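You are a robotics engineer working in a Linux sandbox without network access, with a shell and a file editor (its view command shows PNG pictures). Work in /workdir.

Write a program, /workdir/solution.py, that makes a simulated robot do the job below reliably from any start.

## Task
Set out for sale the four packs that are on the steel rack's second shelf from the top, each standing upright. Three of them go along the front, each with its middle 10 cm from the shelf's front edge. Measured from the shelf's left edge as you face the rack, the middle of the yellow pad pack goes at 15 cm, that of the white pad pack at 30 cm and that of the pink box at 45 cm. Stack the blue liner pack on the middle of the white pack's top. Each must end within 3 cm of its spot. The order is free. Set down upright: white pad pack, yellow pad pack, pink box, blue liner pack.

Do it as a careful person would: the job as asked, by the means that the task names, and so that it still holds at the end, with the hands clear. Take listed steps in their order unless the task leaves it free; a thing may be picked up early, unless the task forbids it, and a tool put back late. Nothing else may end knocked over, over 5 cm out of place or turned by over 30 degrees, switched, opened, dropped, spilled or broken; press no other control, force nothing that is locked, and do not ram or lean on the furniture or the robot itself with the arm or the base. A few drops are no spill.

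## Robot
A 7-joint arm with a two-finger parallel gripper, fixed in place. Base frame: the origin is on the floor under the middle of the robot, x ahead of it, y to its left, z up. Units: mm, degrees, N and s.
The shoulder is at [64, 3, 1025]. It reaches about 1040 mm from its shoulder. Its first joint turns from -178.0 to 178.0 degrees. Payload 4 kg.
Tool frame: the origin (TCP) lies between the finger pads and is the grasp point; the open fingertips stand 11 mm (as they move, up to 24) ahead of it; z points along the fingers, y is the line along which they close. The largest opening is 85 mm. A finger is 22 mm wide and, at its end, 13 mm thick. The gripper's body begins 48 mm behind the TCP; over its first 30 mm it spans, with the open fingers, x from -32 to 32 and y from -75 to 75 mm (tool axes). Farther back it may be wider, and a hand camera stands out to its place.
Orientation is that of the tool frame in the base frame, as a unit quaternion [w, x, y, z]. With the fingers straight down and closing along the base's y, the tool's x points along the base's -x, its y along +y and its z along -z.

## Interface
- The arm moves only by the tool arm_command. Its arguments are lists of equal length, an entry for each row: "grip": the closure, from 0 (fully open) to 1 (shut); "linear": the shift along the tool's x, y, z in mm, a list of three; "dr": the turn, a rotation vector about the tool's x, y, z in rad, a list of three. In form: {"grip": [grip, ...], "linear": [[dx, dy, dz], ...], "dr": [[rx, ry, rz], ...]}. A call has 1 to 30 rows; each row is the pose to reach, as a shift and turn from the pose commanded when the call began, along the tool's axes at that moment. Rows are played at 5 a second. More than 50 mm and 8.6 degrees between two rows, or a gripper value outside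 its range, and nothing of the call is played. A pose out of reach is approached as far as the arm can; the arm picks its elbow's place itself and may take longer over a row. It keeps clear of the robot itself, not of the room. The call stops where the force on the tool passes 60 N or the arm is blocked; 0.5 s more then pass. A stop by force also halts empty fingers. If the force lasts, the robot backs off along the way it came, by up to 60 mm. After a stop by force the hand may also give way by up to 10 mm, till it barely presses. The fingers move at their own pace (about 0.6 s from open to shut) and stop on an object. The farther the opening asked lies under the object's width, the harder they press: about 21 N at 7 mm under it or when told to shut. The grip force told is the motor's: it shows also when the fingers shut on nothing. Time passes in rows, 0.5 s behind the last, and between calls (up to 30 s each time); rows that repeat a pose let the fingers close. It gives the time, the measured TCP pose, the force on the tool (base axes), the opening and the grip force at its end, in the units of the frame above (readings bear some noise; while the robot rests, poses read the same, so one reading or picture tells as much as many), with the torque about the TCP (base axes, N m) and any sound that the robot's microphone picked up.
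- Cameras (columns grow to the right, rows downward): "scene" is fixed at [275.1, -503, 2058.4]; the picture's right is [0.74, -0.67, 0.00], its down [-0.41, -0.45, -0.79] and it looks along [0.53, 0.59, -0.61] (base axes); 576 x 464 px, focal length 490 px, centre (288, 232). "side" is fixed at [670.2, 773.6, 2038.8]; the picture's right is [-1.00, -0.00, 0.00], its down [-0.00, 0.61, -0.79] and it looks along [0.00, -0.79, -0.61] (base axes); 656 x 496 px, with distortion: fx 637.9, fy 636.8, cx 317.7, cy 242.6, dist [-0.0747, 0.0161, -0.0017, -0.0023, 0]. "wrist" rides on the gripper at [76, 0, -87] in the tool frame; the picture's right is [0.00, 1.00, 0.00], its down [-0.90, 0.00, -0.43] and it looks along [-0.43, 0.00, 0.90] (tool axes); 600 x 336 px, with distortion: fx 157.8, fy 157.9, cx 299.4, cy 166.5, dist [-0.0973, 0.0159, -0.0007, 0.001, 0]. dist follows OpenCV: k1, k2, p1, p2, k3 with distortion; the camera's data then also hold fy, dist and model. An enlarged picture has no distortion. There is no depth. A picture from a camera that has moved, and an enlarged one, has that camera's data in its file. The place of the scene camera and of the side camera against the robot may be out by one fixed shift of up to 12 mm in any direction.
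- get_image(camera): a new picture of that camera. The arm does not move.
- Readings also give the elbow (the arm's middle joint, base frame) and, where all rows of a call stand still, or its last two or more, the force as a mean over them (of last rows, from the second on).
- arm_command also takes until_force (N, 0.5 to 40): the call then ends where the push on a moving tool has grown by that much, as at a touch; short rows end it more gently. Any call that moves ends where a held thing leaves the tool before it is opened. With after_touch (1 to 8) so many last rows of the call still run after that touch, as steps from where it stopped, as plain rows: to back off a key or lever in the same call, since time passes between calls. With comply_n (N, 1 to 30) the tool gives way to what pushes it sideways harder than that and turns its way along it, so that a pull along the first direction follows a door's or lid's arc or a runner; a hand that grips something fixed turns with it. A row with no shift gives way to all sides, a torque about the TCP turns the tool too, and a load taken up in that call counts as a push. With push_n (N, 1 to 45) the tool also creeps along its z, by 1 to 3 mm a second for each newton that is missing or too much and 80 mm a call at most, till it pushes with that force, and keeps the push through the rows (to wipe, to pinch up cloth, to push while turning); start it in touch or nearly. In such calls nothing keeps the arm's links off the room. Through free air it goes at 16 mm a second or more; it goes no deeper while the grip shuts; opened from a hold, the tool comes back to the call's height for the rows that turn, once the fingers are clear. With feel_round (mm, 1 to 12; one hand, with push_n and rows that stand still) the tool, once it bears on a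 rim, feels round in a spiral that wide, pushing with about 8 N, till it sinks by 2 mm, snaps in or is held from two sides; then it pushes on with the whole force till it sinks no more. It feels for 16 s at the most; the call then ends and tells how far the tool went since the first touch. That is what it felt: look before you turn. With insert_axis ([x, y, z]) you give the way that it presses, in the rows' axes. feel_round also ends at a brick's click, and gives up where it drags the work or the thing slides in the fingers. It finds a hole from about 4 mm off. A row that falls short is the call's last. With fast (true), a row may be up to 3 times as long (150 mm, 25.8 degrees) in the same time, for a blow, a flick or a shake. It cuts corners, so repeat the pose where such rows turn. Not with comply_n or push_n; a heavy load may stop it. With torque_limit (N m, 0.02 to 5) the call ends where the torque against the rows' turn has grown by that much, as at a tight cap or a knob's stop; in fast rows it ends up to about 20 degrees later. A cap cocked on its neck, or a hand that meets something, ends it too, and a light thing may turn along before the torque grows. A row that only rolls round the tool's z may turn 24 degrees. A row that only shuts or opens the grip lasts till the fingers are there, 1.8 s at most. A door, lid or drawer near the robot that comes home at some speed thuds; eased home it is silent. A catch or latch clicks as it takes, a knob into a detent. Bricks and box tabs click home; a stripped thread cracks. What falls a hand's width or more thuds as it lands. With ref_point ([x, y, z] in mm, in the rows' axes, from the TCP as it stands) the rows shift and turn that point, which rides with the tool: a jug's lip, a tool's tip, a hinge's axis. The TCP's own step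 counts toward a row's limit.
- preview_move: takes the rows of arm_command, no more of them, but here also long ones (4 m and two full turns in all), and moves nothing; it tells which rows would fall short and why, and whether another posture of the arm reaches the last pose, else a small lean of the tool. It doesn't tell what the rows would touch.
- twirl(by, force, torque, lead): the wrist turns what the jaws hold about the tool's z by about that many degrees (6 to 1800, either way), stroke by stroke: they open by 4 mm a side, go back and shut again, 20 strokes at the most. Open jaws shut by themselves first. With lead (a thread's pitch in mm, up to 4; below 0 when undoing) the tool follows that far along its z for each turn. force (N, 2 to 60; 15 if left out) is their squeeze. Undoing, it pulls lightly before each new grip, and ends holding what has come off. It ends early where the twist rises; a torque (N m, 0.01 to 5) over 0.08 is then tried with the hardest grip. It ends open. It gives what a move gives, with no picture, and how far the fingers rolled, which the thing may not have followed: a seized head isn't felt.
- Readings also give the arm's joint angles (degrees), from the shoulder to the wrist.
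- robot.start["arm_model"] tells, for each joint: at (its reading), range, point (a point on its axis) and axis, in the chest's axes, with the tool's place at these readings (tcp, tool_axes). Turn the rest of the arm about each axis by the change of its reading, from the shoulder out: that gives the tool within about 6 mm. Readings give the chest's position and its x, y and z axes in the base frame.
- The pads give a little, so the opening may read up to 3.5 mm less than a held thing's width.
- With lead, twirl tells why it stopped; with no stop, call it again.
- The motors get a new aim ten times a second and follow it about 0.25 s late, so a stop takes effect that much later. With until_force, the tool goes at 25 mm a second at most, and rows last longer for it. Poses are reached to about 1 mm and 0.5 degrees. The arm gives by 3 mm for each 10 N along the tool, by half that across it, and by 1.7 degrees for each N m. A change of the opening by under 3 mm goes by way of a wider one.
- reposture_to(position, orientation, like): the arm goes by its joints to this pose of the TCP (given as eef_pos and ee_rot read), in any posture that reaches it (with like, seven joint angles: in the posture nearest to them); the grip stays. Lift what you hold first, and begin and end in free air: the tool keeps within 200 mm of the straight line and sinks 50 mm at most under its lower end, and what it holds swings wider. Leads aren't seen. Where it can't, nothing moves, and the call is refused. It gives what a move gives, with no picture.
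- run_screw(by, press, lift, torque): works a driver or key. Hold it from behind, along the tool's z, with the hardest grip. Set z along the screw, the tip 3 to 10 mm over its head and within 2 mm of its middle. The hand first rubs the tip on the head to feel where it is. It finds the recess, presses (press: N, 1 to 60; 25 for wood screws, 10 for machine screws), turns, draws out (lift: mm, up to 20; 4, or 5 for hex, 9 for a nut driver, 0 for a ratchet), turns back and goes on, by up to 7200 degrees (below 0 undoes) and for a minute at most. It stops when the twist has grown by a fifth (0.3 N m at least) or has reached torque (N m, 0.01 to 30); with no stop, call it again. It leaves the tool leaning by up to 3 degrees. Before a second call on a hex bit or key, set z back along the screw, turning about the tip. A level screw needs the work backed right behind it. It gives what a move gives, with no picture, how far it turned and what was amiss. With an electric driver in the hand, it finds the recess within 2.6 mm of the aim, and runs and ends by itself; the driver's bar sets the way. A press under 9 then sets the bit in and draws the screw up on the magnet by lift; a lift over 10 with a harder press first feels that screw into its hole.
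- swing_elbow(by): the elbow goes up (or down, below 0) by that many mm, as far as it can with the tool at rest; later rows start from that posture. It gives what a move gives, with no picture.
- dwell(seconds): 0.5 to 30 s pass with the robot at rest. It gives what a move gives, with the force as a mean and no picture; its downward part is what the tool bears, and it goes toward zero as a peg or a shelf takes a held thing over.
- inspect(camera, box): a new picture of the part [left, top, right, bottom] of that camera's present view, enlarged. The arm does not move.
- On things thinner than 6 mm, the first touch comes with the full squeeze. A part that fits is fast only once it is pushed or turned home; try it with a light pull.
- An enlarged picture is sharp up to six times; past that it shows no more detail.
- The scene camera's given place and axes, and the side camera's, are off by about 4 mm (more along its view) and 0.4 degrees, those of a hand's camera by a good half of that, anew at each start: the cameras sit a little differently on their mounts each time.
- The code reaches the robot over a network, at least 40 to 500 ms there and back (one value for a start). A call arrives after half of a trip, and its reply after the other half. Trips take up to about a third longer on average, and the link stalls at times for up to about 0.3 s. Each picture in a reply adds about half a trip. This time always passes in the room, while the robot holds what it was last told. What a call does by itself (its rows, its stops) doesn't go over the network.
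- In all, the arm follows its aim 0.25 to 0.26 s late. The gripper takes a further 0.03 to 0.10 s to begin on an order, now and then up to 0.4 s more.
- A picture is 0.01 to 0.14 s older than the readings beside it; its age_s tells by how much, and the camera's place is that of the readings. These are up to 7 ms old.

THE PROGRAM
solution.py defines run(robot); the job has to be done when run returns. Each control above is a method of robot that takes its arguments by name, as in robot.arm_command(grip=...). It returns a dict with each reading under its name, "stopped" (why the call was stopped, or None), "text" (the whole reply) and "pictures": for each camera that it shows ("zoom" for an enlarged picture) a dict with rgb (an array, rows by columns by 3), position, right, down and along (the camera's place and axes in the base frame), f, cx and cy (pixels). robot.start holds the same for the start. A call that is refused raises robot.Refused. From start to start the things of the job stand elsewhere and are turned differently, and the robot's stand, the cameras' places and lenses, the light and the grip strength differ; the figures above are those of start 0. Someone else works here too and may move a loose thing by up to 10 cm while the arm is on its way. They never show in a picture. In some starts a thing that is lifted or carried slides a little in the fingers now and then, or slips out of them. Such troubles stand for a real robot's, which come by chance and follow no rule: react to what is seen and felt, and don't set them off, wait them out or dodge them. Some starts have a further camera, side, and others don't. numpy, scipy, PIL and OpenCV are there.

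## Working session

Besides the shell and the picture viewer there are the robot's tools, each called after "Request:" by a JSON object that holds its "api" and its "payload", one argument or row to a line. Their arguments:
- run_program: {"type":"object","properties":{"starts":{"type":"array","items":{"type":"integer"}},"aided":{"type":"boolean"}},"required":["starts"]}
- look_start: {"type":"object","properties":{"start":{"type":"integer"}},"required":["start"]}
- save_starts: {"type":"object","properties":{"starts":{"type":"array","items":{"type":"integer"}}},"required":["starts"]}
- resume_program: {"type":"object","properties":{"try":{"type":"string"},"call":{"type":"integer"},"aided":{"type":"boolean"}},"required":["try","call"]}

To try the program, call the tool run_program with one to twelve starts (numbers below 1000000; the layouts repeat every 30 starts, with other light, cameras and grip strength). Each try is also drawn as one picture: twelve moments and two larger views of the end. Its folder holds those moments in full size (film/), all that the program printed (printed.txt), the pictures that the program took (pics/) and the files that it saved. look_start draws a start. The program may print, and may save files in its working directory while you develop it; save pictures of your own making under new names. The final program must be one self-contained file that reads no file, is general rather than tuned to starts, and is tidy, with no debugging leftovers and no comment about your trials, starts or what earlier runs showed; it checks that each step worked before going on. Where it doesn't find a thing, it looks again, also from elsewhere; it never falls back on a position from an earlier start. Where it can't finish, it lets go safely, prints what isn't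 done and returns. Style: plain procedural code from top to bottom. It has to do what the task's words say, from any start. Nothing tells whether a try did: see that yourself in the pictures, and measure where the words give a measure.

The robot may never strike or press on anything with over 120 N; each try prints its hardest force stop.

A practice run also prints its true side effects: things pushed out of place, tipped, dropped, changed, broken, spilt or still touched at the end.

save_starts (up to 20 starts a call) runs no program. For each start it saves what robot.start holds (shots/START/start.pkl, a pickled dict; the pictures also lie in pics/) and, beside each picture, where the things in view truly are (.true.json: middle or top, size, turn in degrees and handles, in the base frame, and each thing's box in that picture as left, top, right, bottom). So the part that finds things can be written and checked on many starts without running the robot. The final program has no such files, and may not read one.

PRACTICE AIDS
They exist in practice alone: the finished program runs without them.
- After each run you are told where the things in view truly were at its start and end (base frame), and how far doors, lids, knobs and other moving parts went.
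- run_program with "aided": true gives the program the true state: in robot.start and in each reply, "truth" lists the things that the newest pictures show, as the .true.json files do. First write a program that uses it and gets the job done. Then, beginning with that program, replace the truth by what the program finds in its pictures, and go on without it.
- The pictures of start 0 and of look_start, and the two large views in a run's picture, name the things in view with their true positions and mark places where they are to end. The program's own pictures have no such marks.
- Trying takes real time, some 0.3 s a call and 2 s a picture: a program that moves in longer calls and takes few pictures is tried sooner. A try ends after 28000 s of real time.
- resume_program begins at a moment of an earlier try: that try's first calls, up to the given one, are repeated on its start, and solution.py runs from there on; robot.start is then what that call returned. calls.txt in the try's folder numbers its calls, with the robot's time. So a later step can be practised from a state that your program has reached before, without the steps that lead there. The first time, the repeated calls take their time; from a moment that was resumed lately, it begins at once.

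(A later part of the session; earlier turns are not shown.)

View /workdir/start0/pics/000_scene.png

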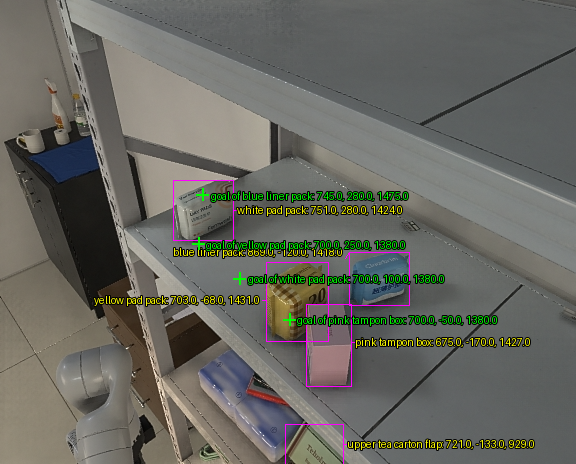

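```bash
cd /workdir; cat dev/t_lay.py dev/t_see.py dev/t_all.py; ls pics runs runs/010_start3 runs/010_start3/film; cat runs/010_start3/events.txt | grep -v '   move' | cut -c1-220
```

```text
import sys; sys.path.insert(0,'/workdir/dev')
from devtools import *
from common import load,truth
exec(source(['p0_head','p1_geometry']))
np.set_printoptions(precision=0,suppress=True,linewidth=190)
ims=[]
for i in range(20):
    st=load(i); tr=truth(i); rack=get_rack(dict(truth=tr)); P=true_packs(tr,rack)
    s=SimpleNamespace(rack=rack,arm=read_arm(st)); sh=to_shelf(s,s.arm.shoulder)
    im=np.full((440,380,3),255,np.uint8); f=lambda p:tuple(int(v) for v in (30+(50-p[1])*.4,210-p[0]*.4))
    cv2.rectangle(im,f((0,0)),f((500,-1400)),(0,0,0),1); cv2.circle(im,f(sh),6,(0,0,255),-1)
    for m,ax,h,r in mast_blocks(s): cv2.circle(im,f(m),int(h[0]*.4),(99,99,99),1)
    for n,p in P.items():
        m,ax,h,r=pack_block(n,p[:4]); c=[m+ax@(h*[a,b,0]) for a,b in ((1,1),(1,-1),(-1,-1),(-1,1))]
        cv2.fillConvexPoly(im,np.array([f(x) for x in c]),dict(white=(170,170,170),yellow=(0,200,230),pink=(200,150,255),blue=(255,150,0))[n])
    for n,p in SPOT.items(): cv2.circle(im,f(p),2,(0,150,0),-1)
    cv2.putText(im,str(i),(5,430),0,.7,(0,0,0),2); ims.append(im)
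    print(i,sh,{n[0]:p[[0,1,3]] for n,p in P.items()}.__repr__().replace('array',''))
cv2.imwrite('pics/mont.png',np.vstack([np.hstack(ims[k*5:k*5+5]) for k in range(4)]))
import sys; sys.path.insert(0,'/workdir/dev')
from devtools import *
exec(source(['p0_head','p1_geometry','p2a_rack','p2b_packs']))
np.set_printoptions(precision=1,suppress=True,linewidth=190)
rows=[]
for a in sys.argv[1:]:
    r,n,name=a.split(':'); D=pickle.load(open(f'runs/{r}/see{int(n):03d}.pkl','rb'))
    s=SimpleNamespace(rack=D['rack'],camera=D['camera']); v=read_view(s,D['pic'])
    pose=max((locate(v,name,l) for l in LEVELS[name]),key=lambda f:f[1])[0]
    t=D['truth'].get(name,np.zeros(5))
    print(a,pose,t,np.round(agreement(v,name,pose),2),np.round(agreement(v,name,t[:4]),2))
    im=np.ascontiguousarray(D['pic']['rgb'][...,::-1]); m=np.repeat((127+127*v['maps'][name]).astype(np.uint8)[...,None],3,2)
    for p,c in ((t,(0,255,0)),(pose,(0,0,255))):
        h=cv2.convexHull(np.int32(project(v,pack_shape(name)[0]@turn_z(p[3]).T+p[:3]).round())); cv2.polylines(m,[h],True,c,1)
    rows.append(cv2.resize(np.vstack([im,m]),(600,672)))
while len(rows)%3: rows.append(0*rows[0])
cv2.imwrite('pics/mont.png',np.vstack([np.hstack(rows[k:k+3]) for k in range(0,len(rows),3)]))
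# vision statistics over logged views: python t_all.py name runglob...
import sys,glob; sys.path.insert(0,'/workdir/dev')
from devtools import *
exec(source(['p0_head','p1_geometry','p2a_rack','p2b_packs']))
np.set_printoptions(precision=1,suppress=True,linewidth=190)
names=sys.argv[1].split(','); E={}
files=[f for g in sys.argv[2:] for f in sorted(glob.glob(f'runs/{g}/see*.pkl'))]
for f in files:
    D=pickle.load(open(f,'rb')); name=D['focus']
    if name not in names or name not in D['truth']: continue
    t=D['truth'][name]
    if t[4]>8: continue
    s=SimpleNamespace(rack=D['rack'],camera=D['camera']); v=read_view(s,D['pic'])
    pose=max((locate(v,name,l) for l in LEVELS[name]),key=lambda f:f[1])[0]
    d=pose-t[:4]; d[3]=wrap(d[3],180); d[:3]=d[:3]@turn_z(t[3]); m,sh=agreement(v,name,pose)
    if agreement(v,name,t[:4])[1]<0.5: continue
    E.setdefault((name,'high' if D['tool'][2]-t[2]>130 else 'low'),[]).append(np.r_[d[[0,1,3]],100*m,100*sh])
    if abs(d[0])>7 or abs(d[1])>4.5 or abs(d[2])>20 or abs(d[3])>7 or m<.6: print(f[5:-4].replace('/see',':')+':'+name,d,round(m,2),round(sh,2))
for k,v in E.items():
    v=np.array(v); print(k,len(v),'mean',v.mean(0),'sd',v.std(0),'max',np.abs(v[:,:3]).max(0),'min',v[:,3:].min(0))
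pics:
big4.png
big7.png
big8.png
m1.png
m2.png
m3.png
m4.png
m5.png
mont.png
rect.png

runs:
002_start2
003_start1
004_start1
005_start1
006_start16
006_start6
007_start0
007_start10
007_start12
007_start14
007_start16
007_start18
007_start2
007_start3
007_start5
007_start7
007_start8
007_start9
008_start10
008_start3
009_start10
010_start10
010_start3

runs/010_start3:
calls.txt
events.txt
film
film.png
pics
printed.txt
see005.pkl
see006.pkl
see007.pkl
see008.pkl
see009.pkl
see010.pkl
see011.pkl
see012.pkl
see013.pkl
see014.pkl
see015.pkl
see016.pkl
see017.pkl
see018.pkl
see019.pkl
see020.pkl
see021.pkl
see022.pkl
see023.pkl
see024.pkl
see025.pkl
see026.pkl
see027.pkl
see028.pkl
see029.pkl
see030.pkl
see031.pkl
see032.pkl
see033.pkl
see034.pkl
see035.pkl
see036.pkl
see037.pkl
see038.pkl
see039.pkl
see040.pkl
see041.pkl
see042.pkl
see043.pkl
see044.pkl
see045.pkl
see046.pkl
see047.pkl
see048.pkl
see049.pkl
see050.pkl
see051.pkl
see052.pkl
see053.pkl
see054.pkl
see055.pkl
see056.pkl
see057.pkl
see058.pkl
see059.pkl
see060.pkl
see061.pkl
solution.py

runs/010_start3/film:
00_0s.png
01_22s.png
02_53s.png
03_69s.png
04_136s.png
05_161s.png
06_209s.png
07_250s.png
08_313s.png
09_373s.png
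10_464s.png
11_539s.png
 see#5 t=20 None at [-106. -242.  177.   -0.   22.] doubt ['blue', 'pink', 'white', 'yellow'] w[-4.  0.  2.] y[ 2.  1. -4.] p[-2.  3. -1.] b[-5.  4. -5.]
 see#6 t=25 white at [ -36. -128.  173.    0.   22.] doubt ['blue', 'pink', 'yellow'] w[-0.  2. -1.] y[-0. -1. -2.] p[-1.  1.  2.] b[-1. -0. -0.]
 see#7 t=30 yellow at [ -76. -438.  175.    0.   22.] doubt ['blue', 'pink'] w[-0.  2. -1.]k y[-0.  2. -2.] p[-2.  2.  1.] b[-2.  3.  3.]
 see#8 t=33 pink at [ -84. -549.  175.  -10.   22.] doubt ['blue', 'white'] w[ -7. -15.  17.] y[-0.  2. -2.]k p[-1.  2.  1.] b[-1.  3.  4.]
   reposture [ -8.  15.  30.  37. -34.  58.  19.] -> [-22.  15.   2.  36. -17.  56.  13.] True [  76. -488.  175.  -10.   15.] t 38.5
 see#9 t=38 blue at [  76. -488.  175.  -10.   15.] doubt ['white'] w[51. 20. 52.] y[-0.  2. -2.]k p[-1.  2.  1.]k b[-2.  3.  2.]
 see#10 t=43 white at [   1. -178.  176.   20.   22.] doubt [] w[1. 2. 2.] y[-0.  2. -2.]k p[-1.  2.  1.]k b[-2.  3.  2.]k
 see#11 t=52 white at [ -40. -127.  175.   -0.   22.] doubt [] w[-2.  2. -0.] y[-0.  2. -2.]k p[-1.  2.  1.]k b[-2.  3.  2.]k
 see#12 t=56 white at [  56. -126.   77.   -1.   15.] doubt [] w[2. 2. 0.] y[-0.  2. -2.]k p[-1.  2.  1.]k b[-2.  3.  2.]k
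CARRY white [ 168. -127.    0.    0.] -> [ 290. -300.    0.    0.] cost 76 pick [ 131. -127.   57.    0.   15.]
   grip 44 -> 45.6 6.3 F [-0.6, -0.3, 0.8] None 
   grip 85 -> 85.5 0.0 F [0.1, 0.4, -0.5] None 
 see#13 t=76 white at [ 182. -298.   72.   -0.   15.] doubt [] [white now [ 289. -300.   -1.   -1.   -1.]] w[1. 3. 4.] y[-0.  2. -2.]k p[-1.  2.  1.]k b[-2.  3.  2.]k
 see#14 t=76 pink at [ 182. -298.   72.   -0.   15.] doubt ['pink'] w[1. 3. 4.]k y[-0.  2. -2.]k p[-1.  2.  1.]k b[-2.  3.  2.]k
 see#15 t=127 pink at [ -87. -549.  177.  -10.   22.] doubt [] w[1. 3. 4.]k y[-0.  2. -2.]k p[-2.  3.  1.] b[-2.  3.  2.]k
 see#16 t=133 pink at [ -68. -552.  175.  -10.   22.] doubt [] w[1. 3. 4.]k y[-0.  2. -2.]k p[-1.  2.  1.] b[-2.  3.  2.]k
 see#17 t=136 pink at [  30. -600.   79.   14.   15.] doubt [] w[1. 3. 4.]k y[-0.  2. -2.]k p[-1.  3. -0.] b[-2.  3.  2.]k
CARRY pink [ 113. -578.    0.   13.] -> [  90. -620.    0.    0.] cost 71 pick [ 103. -581.   60.   13.   15.]
   grip 50 -> 52.9 7.7 F [-0.1, -0.2, 2.0] None 
   grip 85 -> 85.2 0.0 F [0.4, -0.1, -0.3] None 
 see#18 t=154 pink at [   8. -620.   80.   -0.   15.] doubt [] w[1. 3. 4.]k y[-0.  2. -2.]k [pink now [  93. -624.   -1.   -0.   -1.]] p[-1.  2. -0.] b[-2.  3.  2.]k
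 see#19 t=158 yellow at [ -67. -438.  176.   -0.   22.] doubt [] w[1. 3. 4.]k y[ 0.  2. -1.] p[-1.  2. -0.]k b[-2.  3.  2.]k
 see#20 t=161 yellow at [  33. -434.   94.   -1.   22.] doubt [] w[1. 3. 4.]k y[ 0.  3. -1.] p[-1.  2. -0.]k b[-2.  3.  2.]k
CARRY yellow [ 125. -437.    0.   -1.] -> [ 100. -150.    0.    0.] cost 74 pick [ 101. -437.   65.   -1.   22.]
   grip 51 -> 53.7 6.6 F [-1.2, -0.2, 1.4] None 
   grip 85 -> 85.2 0.1 F [0.2, -0.2, -0.5] None 
 see#21 t=182 yellow at [   6. -151.   93.   -0.   22.] doubt [] w[1. 3. 4.]k [yellow now [  99. -153.   -1.    3.   -1.]] y[ 1.  3. -1.] p[-1.  2. -0.]k b[-2.  3.  2.]k
 see#22 t=186 white at [  85. -297.  175.   -0.   15.] doubt [] w[-2.  2.  2.] y[ 1.  3. -1.]k p[-1.  2. -0.]k b[-2.  3.  2.]k
 see#23 t=189 white at [ 178. -300.   76.    1.   16.] doubt [] w[6. 3. 2.] y[ 1.  3. -1.]k p[-1.  2. -0.]k b[-2.  3.  2.]k
CARRY white [ 295. -297.    0.    1.] -> [ 100. -300.    0.    0.] cost 77 pick [ 258. -298.   57.    1.   15.]
   grip 44 -> 46.6 6.1 F [0.6, -0.2, 0.1] None 
   grip 85 -> 85.0 0.1 F [0.2, -0.4, -0.4] None 
 see#24 t=209 white at [  -7. -299.   73.   -0.   16.] doubt [] [white now [  96. -304.    0.   -2.   -1.]] w[ 6.  2. -0.] y[ 1.  3. -1.]k p[-1.  2. -0.]k b[-2.  3.  2.]k
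 see#25 t=213 blue at [  74. -444.  173.  -20.   15.] doubt [] w[ 6.  2. -0.]k y[ 1.  3. -1.]k p[-1.  2. -0.]k b[-3.  3.  0.]
 see#26 t=216 blue at [ 190. -487.   71.  -20.    8.] doubt [] w[ 6.  2. -0.]k y[ 1.  3. -1.]k p[-1.  2. -0.]k b[-1.  3.  0.]
CARRY blue [ 274. -517.    0.  -20.] -> [ 102. -301.   95.   -2.] cost 83 pick [ 261. -513.   61.  -20.    8.]
   grip 35 -> 36.4 6.7 F [0.3, -0.2, -0.3] None 
   grip 85 -> 85.4 0.0 F [0.2, 0.0, -0.4] None 
 see#27 t=240 blue at [  14. -295.  160.   -2.    8.] doubt [] w[ 6.  2. -0.]k y[ 1.  3. -1.]k p[-1.  2. -0.]k [blue now [ 107. -304.   89.   -1.   -1.]] b[-6.  3. -0.]
   reposture [-44.   7.  20.  40. -60.  70.  38.] -> [ -5.  -3.  37.  41. -33.  66.  29.] True [-117. -490.  273.  -11.    8.] t 247.6
   reposture [ -7.  -3.  35.  40. -34.  67.  29.] -> [ 35. -14.  54.  41.  -7.  63.  20.] True [-161. -514.  292.  -11.    5.] t 250.1
   reposture [ 34. -13.  54.  41.  -8.  63.  21.] -> [ 74. -24.  71.  42.  20.  60.  11.] True [ -92. -593.  235.  -10.    8.] t 252.6
 see#28 t=253 pink at [ -92. -593.  235.  -10.    8.] doubt [] w[ 6.  2. -0.]k y[ 1.  3. -1.]k p[-2.  2.  0.] b[-6.  3. -0.]k
 see#29 t=256 pink at [   6. -620.   87.   -1.   22.] doubt ['white'] w[  6. -13.  14.] y[ 1.  3. -1.]k p[-1.  3. -0.] b[-6.  3. -0.]k
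   reposture [ 56. -11.  35.  45.  24.  70.  -8.] -> [29. -9. 21. 44.  9. 69. -2.] True [-106. -312.  237.   -0.   15.] t 262.8
   reposture [27. -8. 20. 44.  9. 69. -2.] -> [ 1. -7.  7. 44. -5. 68.  4.] True [ -98. -316.  235.   -0.   15.] t 264.6
 see#30 t=265 white at [ -98. -316.  235.   -0.   15.] doubt ['white'] w[-3.  1.  3.] y[ 1.  3. -1.]k p[-1.  3. -0.]k b[-6.  3. -0.]k
 see#31 t=267 white at [-104. -333.  236.   10.   15.] doubt [] w[-56.  27. -56.] y[ 1.  3. -1.]k p[-1.  3. -0.]k b[-6.  3. -0.]k
 see#32 t=274 blue at [ -78. -330.  237.   10.   15.] doubt [] w[-56.  27. -56.]k y[ 1.  3. -1.]k p[-1.  3. -0.]k b[-11.   1.   3.]
 see#33 t=277 blue at [  11. -307.  168.    3.    8.] doubt [] w[-56.  27. -56.]k y[ 1.  3. -1.]k p[-1.  3. -0.]k b[-5.  2.  0.]
CARRY blue [ 102. -302.   95.   -1.] -> [ 290. -460.    0.    0.] cost 113 pick [  88. -302.  156.    9.    8.]
   grip 35 -> 36.2 5.6 F [-0.2, -0.6, 0.1] None 
   grip 85 -> 85.3 0.2 F [-0.4, -0.2, 0.5] None 
 see#34 t=301 blue at [ 203. -459.   71.    0.    8.] doubt [] w[-56.  27. -56.]k y[ 1.  3. -1.]k p[-1.  3. -0.]k [blue now [ 297. -462.   -1.  -15.   -1.]] b[-4.  1.  5.]
 see#35 t=310 yellow at [-131. -205.  176.   20.   22.] doubt ['white'] w[-1.  2. -2.] y[ 0.  2. -1.] p[-1.  3. -0.]k b[-4.  1.  5.]k
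 see#36 t=313 white at [-101. -303.  175.   -0.   22.] doubt [] w[-3.  2.  3.] y[ 0.  2. -1.]k p[-1.  3. -0.]k b[-4.  1.  5.]k
 see#37 t=317 blue at [  86. -421.  172.  -10.   16.] doubt [] w[-3.  2.  3.]k y[ 0.  2. -1.]k p[-1.  3. -0.]k b[-4.  2.  1.]
 see#38 t=320 blue at [ 211. -438.   69.  -14.    8.] doubt [] w[-4.  2.  3.]k y[ 0.  2. -1.]k p[-1.  3. -0.]k b[-2.  2. -1.]
CARRY blue [ 295. -460.    0.  -16.] -> [  93. -302.   95.    1.] cost 107 pick [ 281. -456.   61.   -6.    8.]
   grip 35 -> 37.0 5.9 F [-0.9, -0.5, -0.3] None 
   grip 85 -> 85.2 0.0 F [0.2, 0.1, -0.2] None 
 see#39 t=345 blue at [   7. -304.  159.    1.    8.] doubt [] w[-4.  2.  3.]k y[ 0.  2. -1.]k p[-1.  3. -0.]k [blue now [ 100. -305.   92.   -2.   -1.]] b[-3.  2. -0.]
   reposture [-43.   8.  23.  39. -61.  70.  38.] -> [ -4.  -3.  39.  40. -34.  67.  29.] True [-114. -492.  273.  -11.    8.] t 351.5
   reposture [ -7.  -3.  36.  40. -35.  67.  29.] -> [ 35. -14.  55.  41.  -7.  63.  20.] True [-160. -514.  292.  -11.    5.] t 354.0
   reposture [ 34. -13.  55.  41.  -8.  63.  21.] -> [ 74. -24.  71.  42.  20.  60.  11.] True [ -91. -592.  235.  -10.    8.] t 356.5
 see#40 t=356 pink at [ -91. -592.  235.  -10.    8.] doubt [] w[-4.  2.  3.]k y[ 0.  2. -1.]k p[-2.  2. -0.] b[-3.  2. -0.]k
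 see#41 t=359 pink at [   6. -618.   86.   -0.   22.] doubt ['white'] w[  4. -12.  16.] y[ 0.  2. -1.]k p[-1.  3. -0.] b[-3.  2. -0.]k
   reposture [ 55. -10.  35.  44.  22.  70.  -8.] -> [28. -9. 21. 44.  9. 69. -2.] True [-107. -313.  239.   -0.   15.] t 365.5
   reposture [28. -9. 21. 44. 10. 69. -2.] -> [ 2. -7.  6. 44. -5. 68.  4.] True [ -99. -316.  235.   -0.   15.] t 367.4
 see#42 t=367 white at [ -99. -316.  235.   -0.   15.] doubt ['white'] w[-3.  3.  2.] y[ 0.  2. -1.]k p[-1.  3. -0.]k b[-3.  2. -0.]k
   reposture [-10.   5.  46.  35. -72.  91.  36.] -> [-33.   5.  17.  33. -66.  89.  35.] True [ -95. -359.  235.   20.   15.] t 372.9
 see#43 t=373 white at [ -95. -359.  235.   20.   15.] doubt [] w[-30.   5. -10.] y[ 0.  2. -1.]k p[-1.  3. -0.]k b[-3.  2. -0.]k
   reposture [-21.  -5. -13.  42.  -8.  68.   4.] -> [ 1. -5.  3. 43. -2. 67.  1.] True [ -87. -302.  235.   -0.   15.] t 380.5
 see#44 t=380 blue at [ -87. -302.  235.   -0.   15.] doubt ['white'] w[-2.  4.  3.] y[ 0.  2. -1.]k p[-1.  3. -0.]k b[-4.  2. -0.]
 see#45 t=383 white at [-105. -301.  236.   -0.   15.] doubt ['white'] w[-3.  3.  3.] y[ 0.  2. -1.]k p[-1.  3. -0.]k b[-4.  2. -0.]k
   reposture [-16.   6.  43.  32. -74.  92.  35.] -> [-33.   5.  17.  33. -66.  89.  35.] True [ -96. -359.  234.   20.   15.] t 387.8
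 see#46 t=388 white at [ -96. -359.  234.   20.   15.] doubt [] w[-31.  28.  79.] y[ 0.  2. -1.]k p[-1.  3. -0.]k b[-4.  2. -0.]k
 see#47 t=393 blue at [ -85. -332.  236.   10.   15.] doubt [] w[-31.  28.  79.]k y[ 0.  2. -1.]k p[-1.  3. -0.]k b[-8. -0.  4.]
 see#48 t=396 blue at [   6. -309.  167.    2.    8.] doubt [] w[-31.  28.  79.]k y[ 0.  2. -1.]k p[-1.  3. -0.]k b[-3.  2.  1.]
CARRY blue [  97. -303.   95.   -1.] -> [ 290. -460.    0.    0.] cost 109 pick [  83. -303.  156.    9.    8.]
   grip 35 -> 36.6 5.2 F [-0.4, -0.3, 1.3] None 
   grip 85 -> 84.8 0.1 F [-0.6, -0.2, 1.4] None 
 see#49 t=420 blue at [ 202. -460.   71.   -0.    8.] doubt [] w[-31.  28.  79.]k y[ 0.  2. -1.]k p[-1.  3. -0.]k [blue now [ 294. -463.   -1.   -7.   -1.]] b[-1.  3.  0.]
 see#50 t=430 white at [-152. -256.  172.   10.   22.] doubt [] w[-3.  1. -2.] y[ 0.  2. -1.]k p[-1.  3. -0.]k b[-1.  3.  0.]k
 see#51 t=432 white at [ -54. -291.   51.   -3.   30.] doubt [] w[ 3.  2. -1.] y[ 0.  2. -1.]k p[-1.  3. -0.]k b[-1.  3.  0.]k
PUSH white [ 100. -302.    0.   -3.] -> [ 150. -304.    0.   -3.] cost 206 from [   8. -298.   41.   -3.   30.] to [  58. -300.   41.   -3.   30.]
   grip 0 -> 0.0 19.2 F [0.6, -0.3, -0.4] None 
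   grip 85 -> 85.0 0.0 F [0.6, -0.3, 1.0] None 
 see#52 t=446 white at [ -52. -302.  171.   -0.   22.] doubt [] [white now [ 150. -309.    0.   -4.   -1.]] w[1. 3. 0.] y[ 0.  2. -1.]k p[-1.  3. -0.]k b[-1.  3.  0.]k
 see#53 t=447 white at [ -58. -303.  172.   -0.   22.] doubt [] w[-0.  4. -1.] y[ 0.  2. -1.]k p[-1.  3. -0.]k b[-1.  3.  0.]k
 see#54 t=450 white at [  41. -296.   82.   -5.   22.] doubt [] w[ 4.  2. -1.] y[ 0.  2. -1.]k p[-1.  3. -0.]k b[-1.  3.  0.]k
CARRY white [ 154. -307.    0.   -5.] -> [ 100. -300.    0.    0.] cost 70 pick [ 117. -304.   57.   -5.   22.]
   grip 44 -> 45.3 4.7 F [-1.2, 0.5, 0.8] None 
   grip 85 -> 85.3 0.1 F [-0.4, 0.7, 0.0] None 
 see#55 t=468 white at [  -6. -301.   80.   -0.   22.] doubt [] [white now [ 100. -301.    0.    2.   -1.]] w[5. 3. 1.] y[ 0.  2. -1.]k p[-1.  3. -0.]k b[-1.  3.  0.]k
 see#56 t=471 blue at [  83. -424.  174.  -10.   15.] doubt [] w[5. 3. 1.]k y[ 0.  2. -1.]k p[-1.  3. -0.]k b[-4.  2.  1.]
 see#57 t=474 blue at [ 202. -449.   71.   -7.    8.] doubt [] w[5. 3. 1.]k y[ 0.  2. -1.]k p[-1.  3. -0.]k b[-1.  3.  1.]
CARRY blue [ 293. -460.    0.   -7.] -> [ 105. -298.   95.    4.] cost 83 pick [ 279. -458.   61.   -7.    8.]
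   grip 35 -> 36.4 5.8 F [-0.7, -1.0, -0.8] None 
   grip 85 -> 84.6 0.0 F [0.3, -0.3, -0.5] None 
 see#58 t=496 blue at [  17. -302.  163.    3.    8.] doubt [] w[5. 3. 1.]k y[ 0.  2. -1.]k p[-1.  3. -0.]k [blue now [ 105. -301.   92.    6.   -1.]] b[-2.  2. -0.]
   reposture [-55.   7.   6.  40. -56.  69.  38.] -> [-23.  -1.  22.  40. -37.  66.  31.] True [ -96. -496.  261.  -11.    9.] t 503.1
   reposture [-43.   0.   2.  40. -37.  67.  30.] -> [ 10.  -8.  38.  41. -18.  64.  24.] True [-146. -473.  295.  -12.    6.] t 506.1
   reposture [  8.  -8.  38.  41. -19.  64.  24.] -> [ 42. -16.  55.  42.   1.  62.  18.] True [-164. -525.  294.  -11.    4.] t 508.3
   reposture [ 42. -16.  54.  42.   0.  62.  18.] -> [ 74. -24.  71.  42.  20.  60.  11.] True [ -91. -592.  235.  -10.    8.] t 510.5
 see#59 t=510 pink at [ -91. -592.  235.  -10.    8.] doubt [] w[5. 3. 1.]k y[ 0.  2. -1.]k p[-2.  1.  0.] b[-2.  2. -0.]k
 see#60 t=513 pink at [   6. -621.   88.   -0.   22.] doubt [] w[5. 3. 1.]k y[ 0.  2. -1.]k p[-2.  3. -0.] b[-2.  2. -0.]k
CARRY pink [  91. -621.    0.   -1.] -> [ 100. -450.    0.    0.] cost 71 pick [  75. -621.   60.   -1.   22.]
   grip 50 -> 52.0 7.1 F [-0.2, 0.0, -0.1] None 
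   grip 85 -> 85.3 0.0 F [0.6, -0.3, 0.1] None 
 see#61 t=532 pink at [  13. -448.   90.    0.   22.] doubt [] w[5. 3. 1.]k y[ 0.  2. -1.]k [pink now [ 101. -451.   -1.    0.   -1.]] p[-1.  2. -0.] b[-2.  2. -0.]k
   reposture [ 54. -13.  24.  43.  31.  82. -12.] -> [ 29. -11.  13.  43.  16.  80.  -6.] True [-157. -299.  210.   -0.   22.] t 537.2
   reposture [ 31. -11.  14.  43.  17.  81.  -7.] -> [  4. -10.   3.  43.   1.  79.   0.] True [-150. -300.  210.   -0.   22.] t 539.2
```

```bash
cd /workdir; python dev/t_lay.py; cp pics/mont.png pics/lay.png; python dev/t_see.py 010_start3:30:white 010_start3:31:white 010_start3:46:white 010_start3:9:white 010_start3:29:white 010_start3:8:white
```

```text
0 [-540. -400. -352.] {'w': ([ 151., -120.,    0.]), 'y': ([ 103., -468.,    0.]), 'p': ([  75., -570.,   51.]), 'b': ([ 269., -520.,  -20.])}
1 [-540. -400. -352.] {'w': ([149., -75.,   0.]), 'y': ([  90., -442.,    0.]), 'p': ([  92., -592.,   -7.]), 'b': ([ 250., -512.,   -4.])}
2 [-308.    8. -352.] {'w': ([ 143., -187.,    0.]), 'y': ([  76., -440.,    0.]), 'p': ([  74., -631.,   24.]), 'b': ([ 243., -566.,  -47.])}
3 [-540. -300. -352.] {'w': ([ 172., -129.,    0.]), 'y': ([ 125., -440.,    0.]), 'p': ([ 114., -581.,   13.]), 'b': ([ 275., -520.,  -20.])}
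4 [-540. -300. -352.] {'w': ([ 122., -215.,    0.]), 'y': ([ 134., -429.,    0.]), 'p': ([ 107., -608.,   20.]), 'b': ([ 239., -526.,    7.])}
5 [-340. -350. -352.] {'w': ([ 159., -210.,    0.]), 'y': ([  98., -441.,    0.]), 'p': ([ 113., -645.,  -14.]), 'b': ([ 234., -536.,   64.])}
6 [-540. -400. -352.] {'w': ([ 133., -156.,    0.]), 'y': ([ 108., -436.,    0.]), 'p': ([  84., -578.,  -28.]), 'b': ([ 240., -509.,   79.])}
7 [-340. -300. -352.] {'w': ([ 111., -133.,    0.]), 'y': ([  85., -451.,    0.]), 'p': ([  85., -616.,   84.]), 'b': ([ 254., -541.,   19.])}
8 [-458. -458. -352.] {'w': ([145., -92.,   0.]), 'y': ([  97., -433.,    0.]), 'p': ([ 138., -645.,  -33.]), 'b': ([ 274., -570.,   31.])}
9 [-408. -307. -352.] {'w': ([ 129., -121.,    0.]), 'y': ([  73., -436.,    0.]), 'p': ([ 102., -549.,  -14.]), 'b': ([ 252., -533.,   -3.])}
10 [-340. -200. -352.] {'w': ([ 107., -191.,    0.]), 'y': ([ 109., -430.,    0.]), 'p': ([ 123., -638.,  -53.]), 'b': ([ 260., -545.,  -18.])}
11 [-540. -400. -352.] {'w': ([147., -81.,   0.]), 'y': ([  89., -465.,    0.]), 'p': ([ 121., -576.,  -42.]), 'b': ([ 271., -511.,   -5.])}
12 [-540. -400. -352.] {'w': ([ 118., -226.,    0.]), 'y': ([ 111., -442.,    0.]), 'p': ([ 106., -565.,  -88.]), 'b': ([ 253., -546.,  -68.])}
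13 [-440. -500. -352.] {'w': ([ 153., -163.,    0.]), 'y': ([ 134., -428.,    0.]), 'p': ([ 114., -627.,  -80.]), 'b': ([ 238., -573.,    9.])}
14 [-390. -450. -352.] {'w': ([175., -50.,   0.]), 'y': ([ 118., -440.,    0.]), 'p': ([  98., -605.,  -75.]), 'b': ([ 277., -507.,   -1.])}
15 [-390. -450. -352.] {'w': ([ 159., -228.,    0.]), 'y': ([ 117., -452.,    0.]), 'p': ([ 131., -603.,  -42.]), 'b': ([ 278., -545.,  -37.])}
16 [-440. -200. -352.] {'w': ([ 158., -141.,    0.]), 'y': ([  85., -440.,    0.]), 'p': ([ 146., -640.,   33.]), 'b': ([ 258., -501.,  -29.])}
17 [-540. -200. -352.] {'w': ([ 160., -144.,    0.]), 'y': ([  82., -461.,    0.]), 'p': ([ 112., -594.,  -57.]), 'b': ([ 238., -515.,  -39.])}
18 [-340. -200. -352.] {'w': ([ 162., -146.,    0.]), 'y': ([  95., -449.,    0.]), 'p': ([ 116., -638.,  -72.]), 'b': ([ 258., -515.,   73.])}
19 [-540. -400. -352.] {'w': ([115., -70.,   0.]), 'y': ([  74., -451.,    0.]), 'p': ([ 114., -612.,  -13.]), 'b': ([ 223., -507.,  -10.])}
010_start3:30:white [  93.  -302.8    0.     1.5] [  96.  -303.9   -2.    -1.6   -1. ] [0.9 0.6] [1.  0.6]
010_start3:31:white [  40.2 -277.1    0.   -57.6] [  96.  -303.9   -2.    -1.6   -1. ] [0.7 0.7] [1.  0.6]
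010_start3:46:white [  65.9 -275.9    0.    77.1] [  97.  -303.9    0.    -1.8   -1. ] [0.8 0.7] [0.9 0.6]
010_start3:9:white [ 217.3 -109.5    0.    52.5] [ 166. -129.    0.    0.    0.] [0.7 0.3] [0.6 0.1]
010_start3:29:white [ 102.5 -316.7    0.    12.1] [  96.  -303.9   -2.    -1.6   -1. ] [1.  0.4] [1.  0.3]
010_start3:8:white [ 158.9 -144.5    0.    17.3] [ 166. -129.    0.    0.    0.] [0.9 0.6] [0.9 0.5]
```

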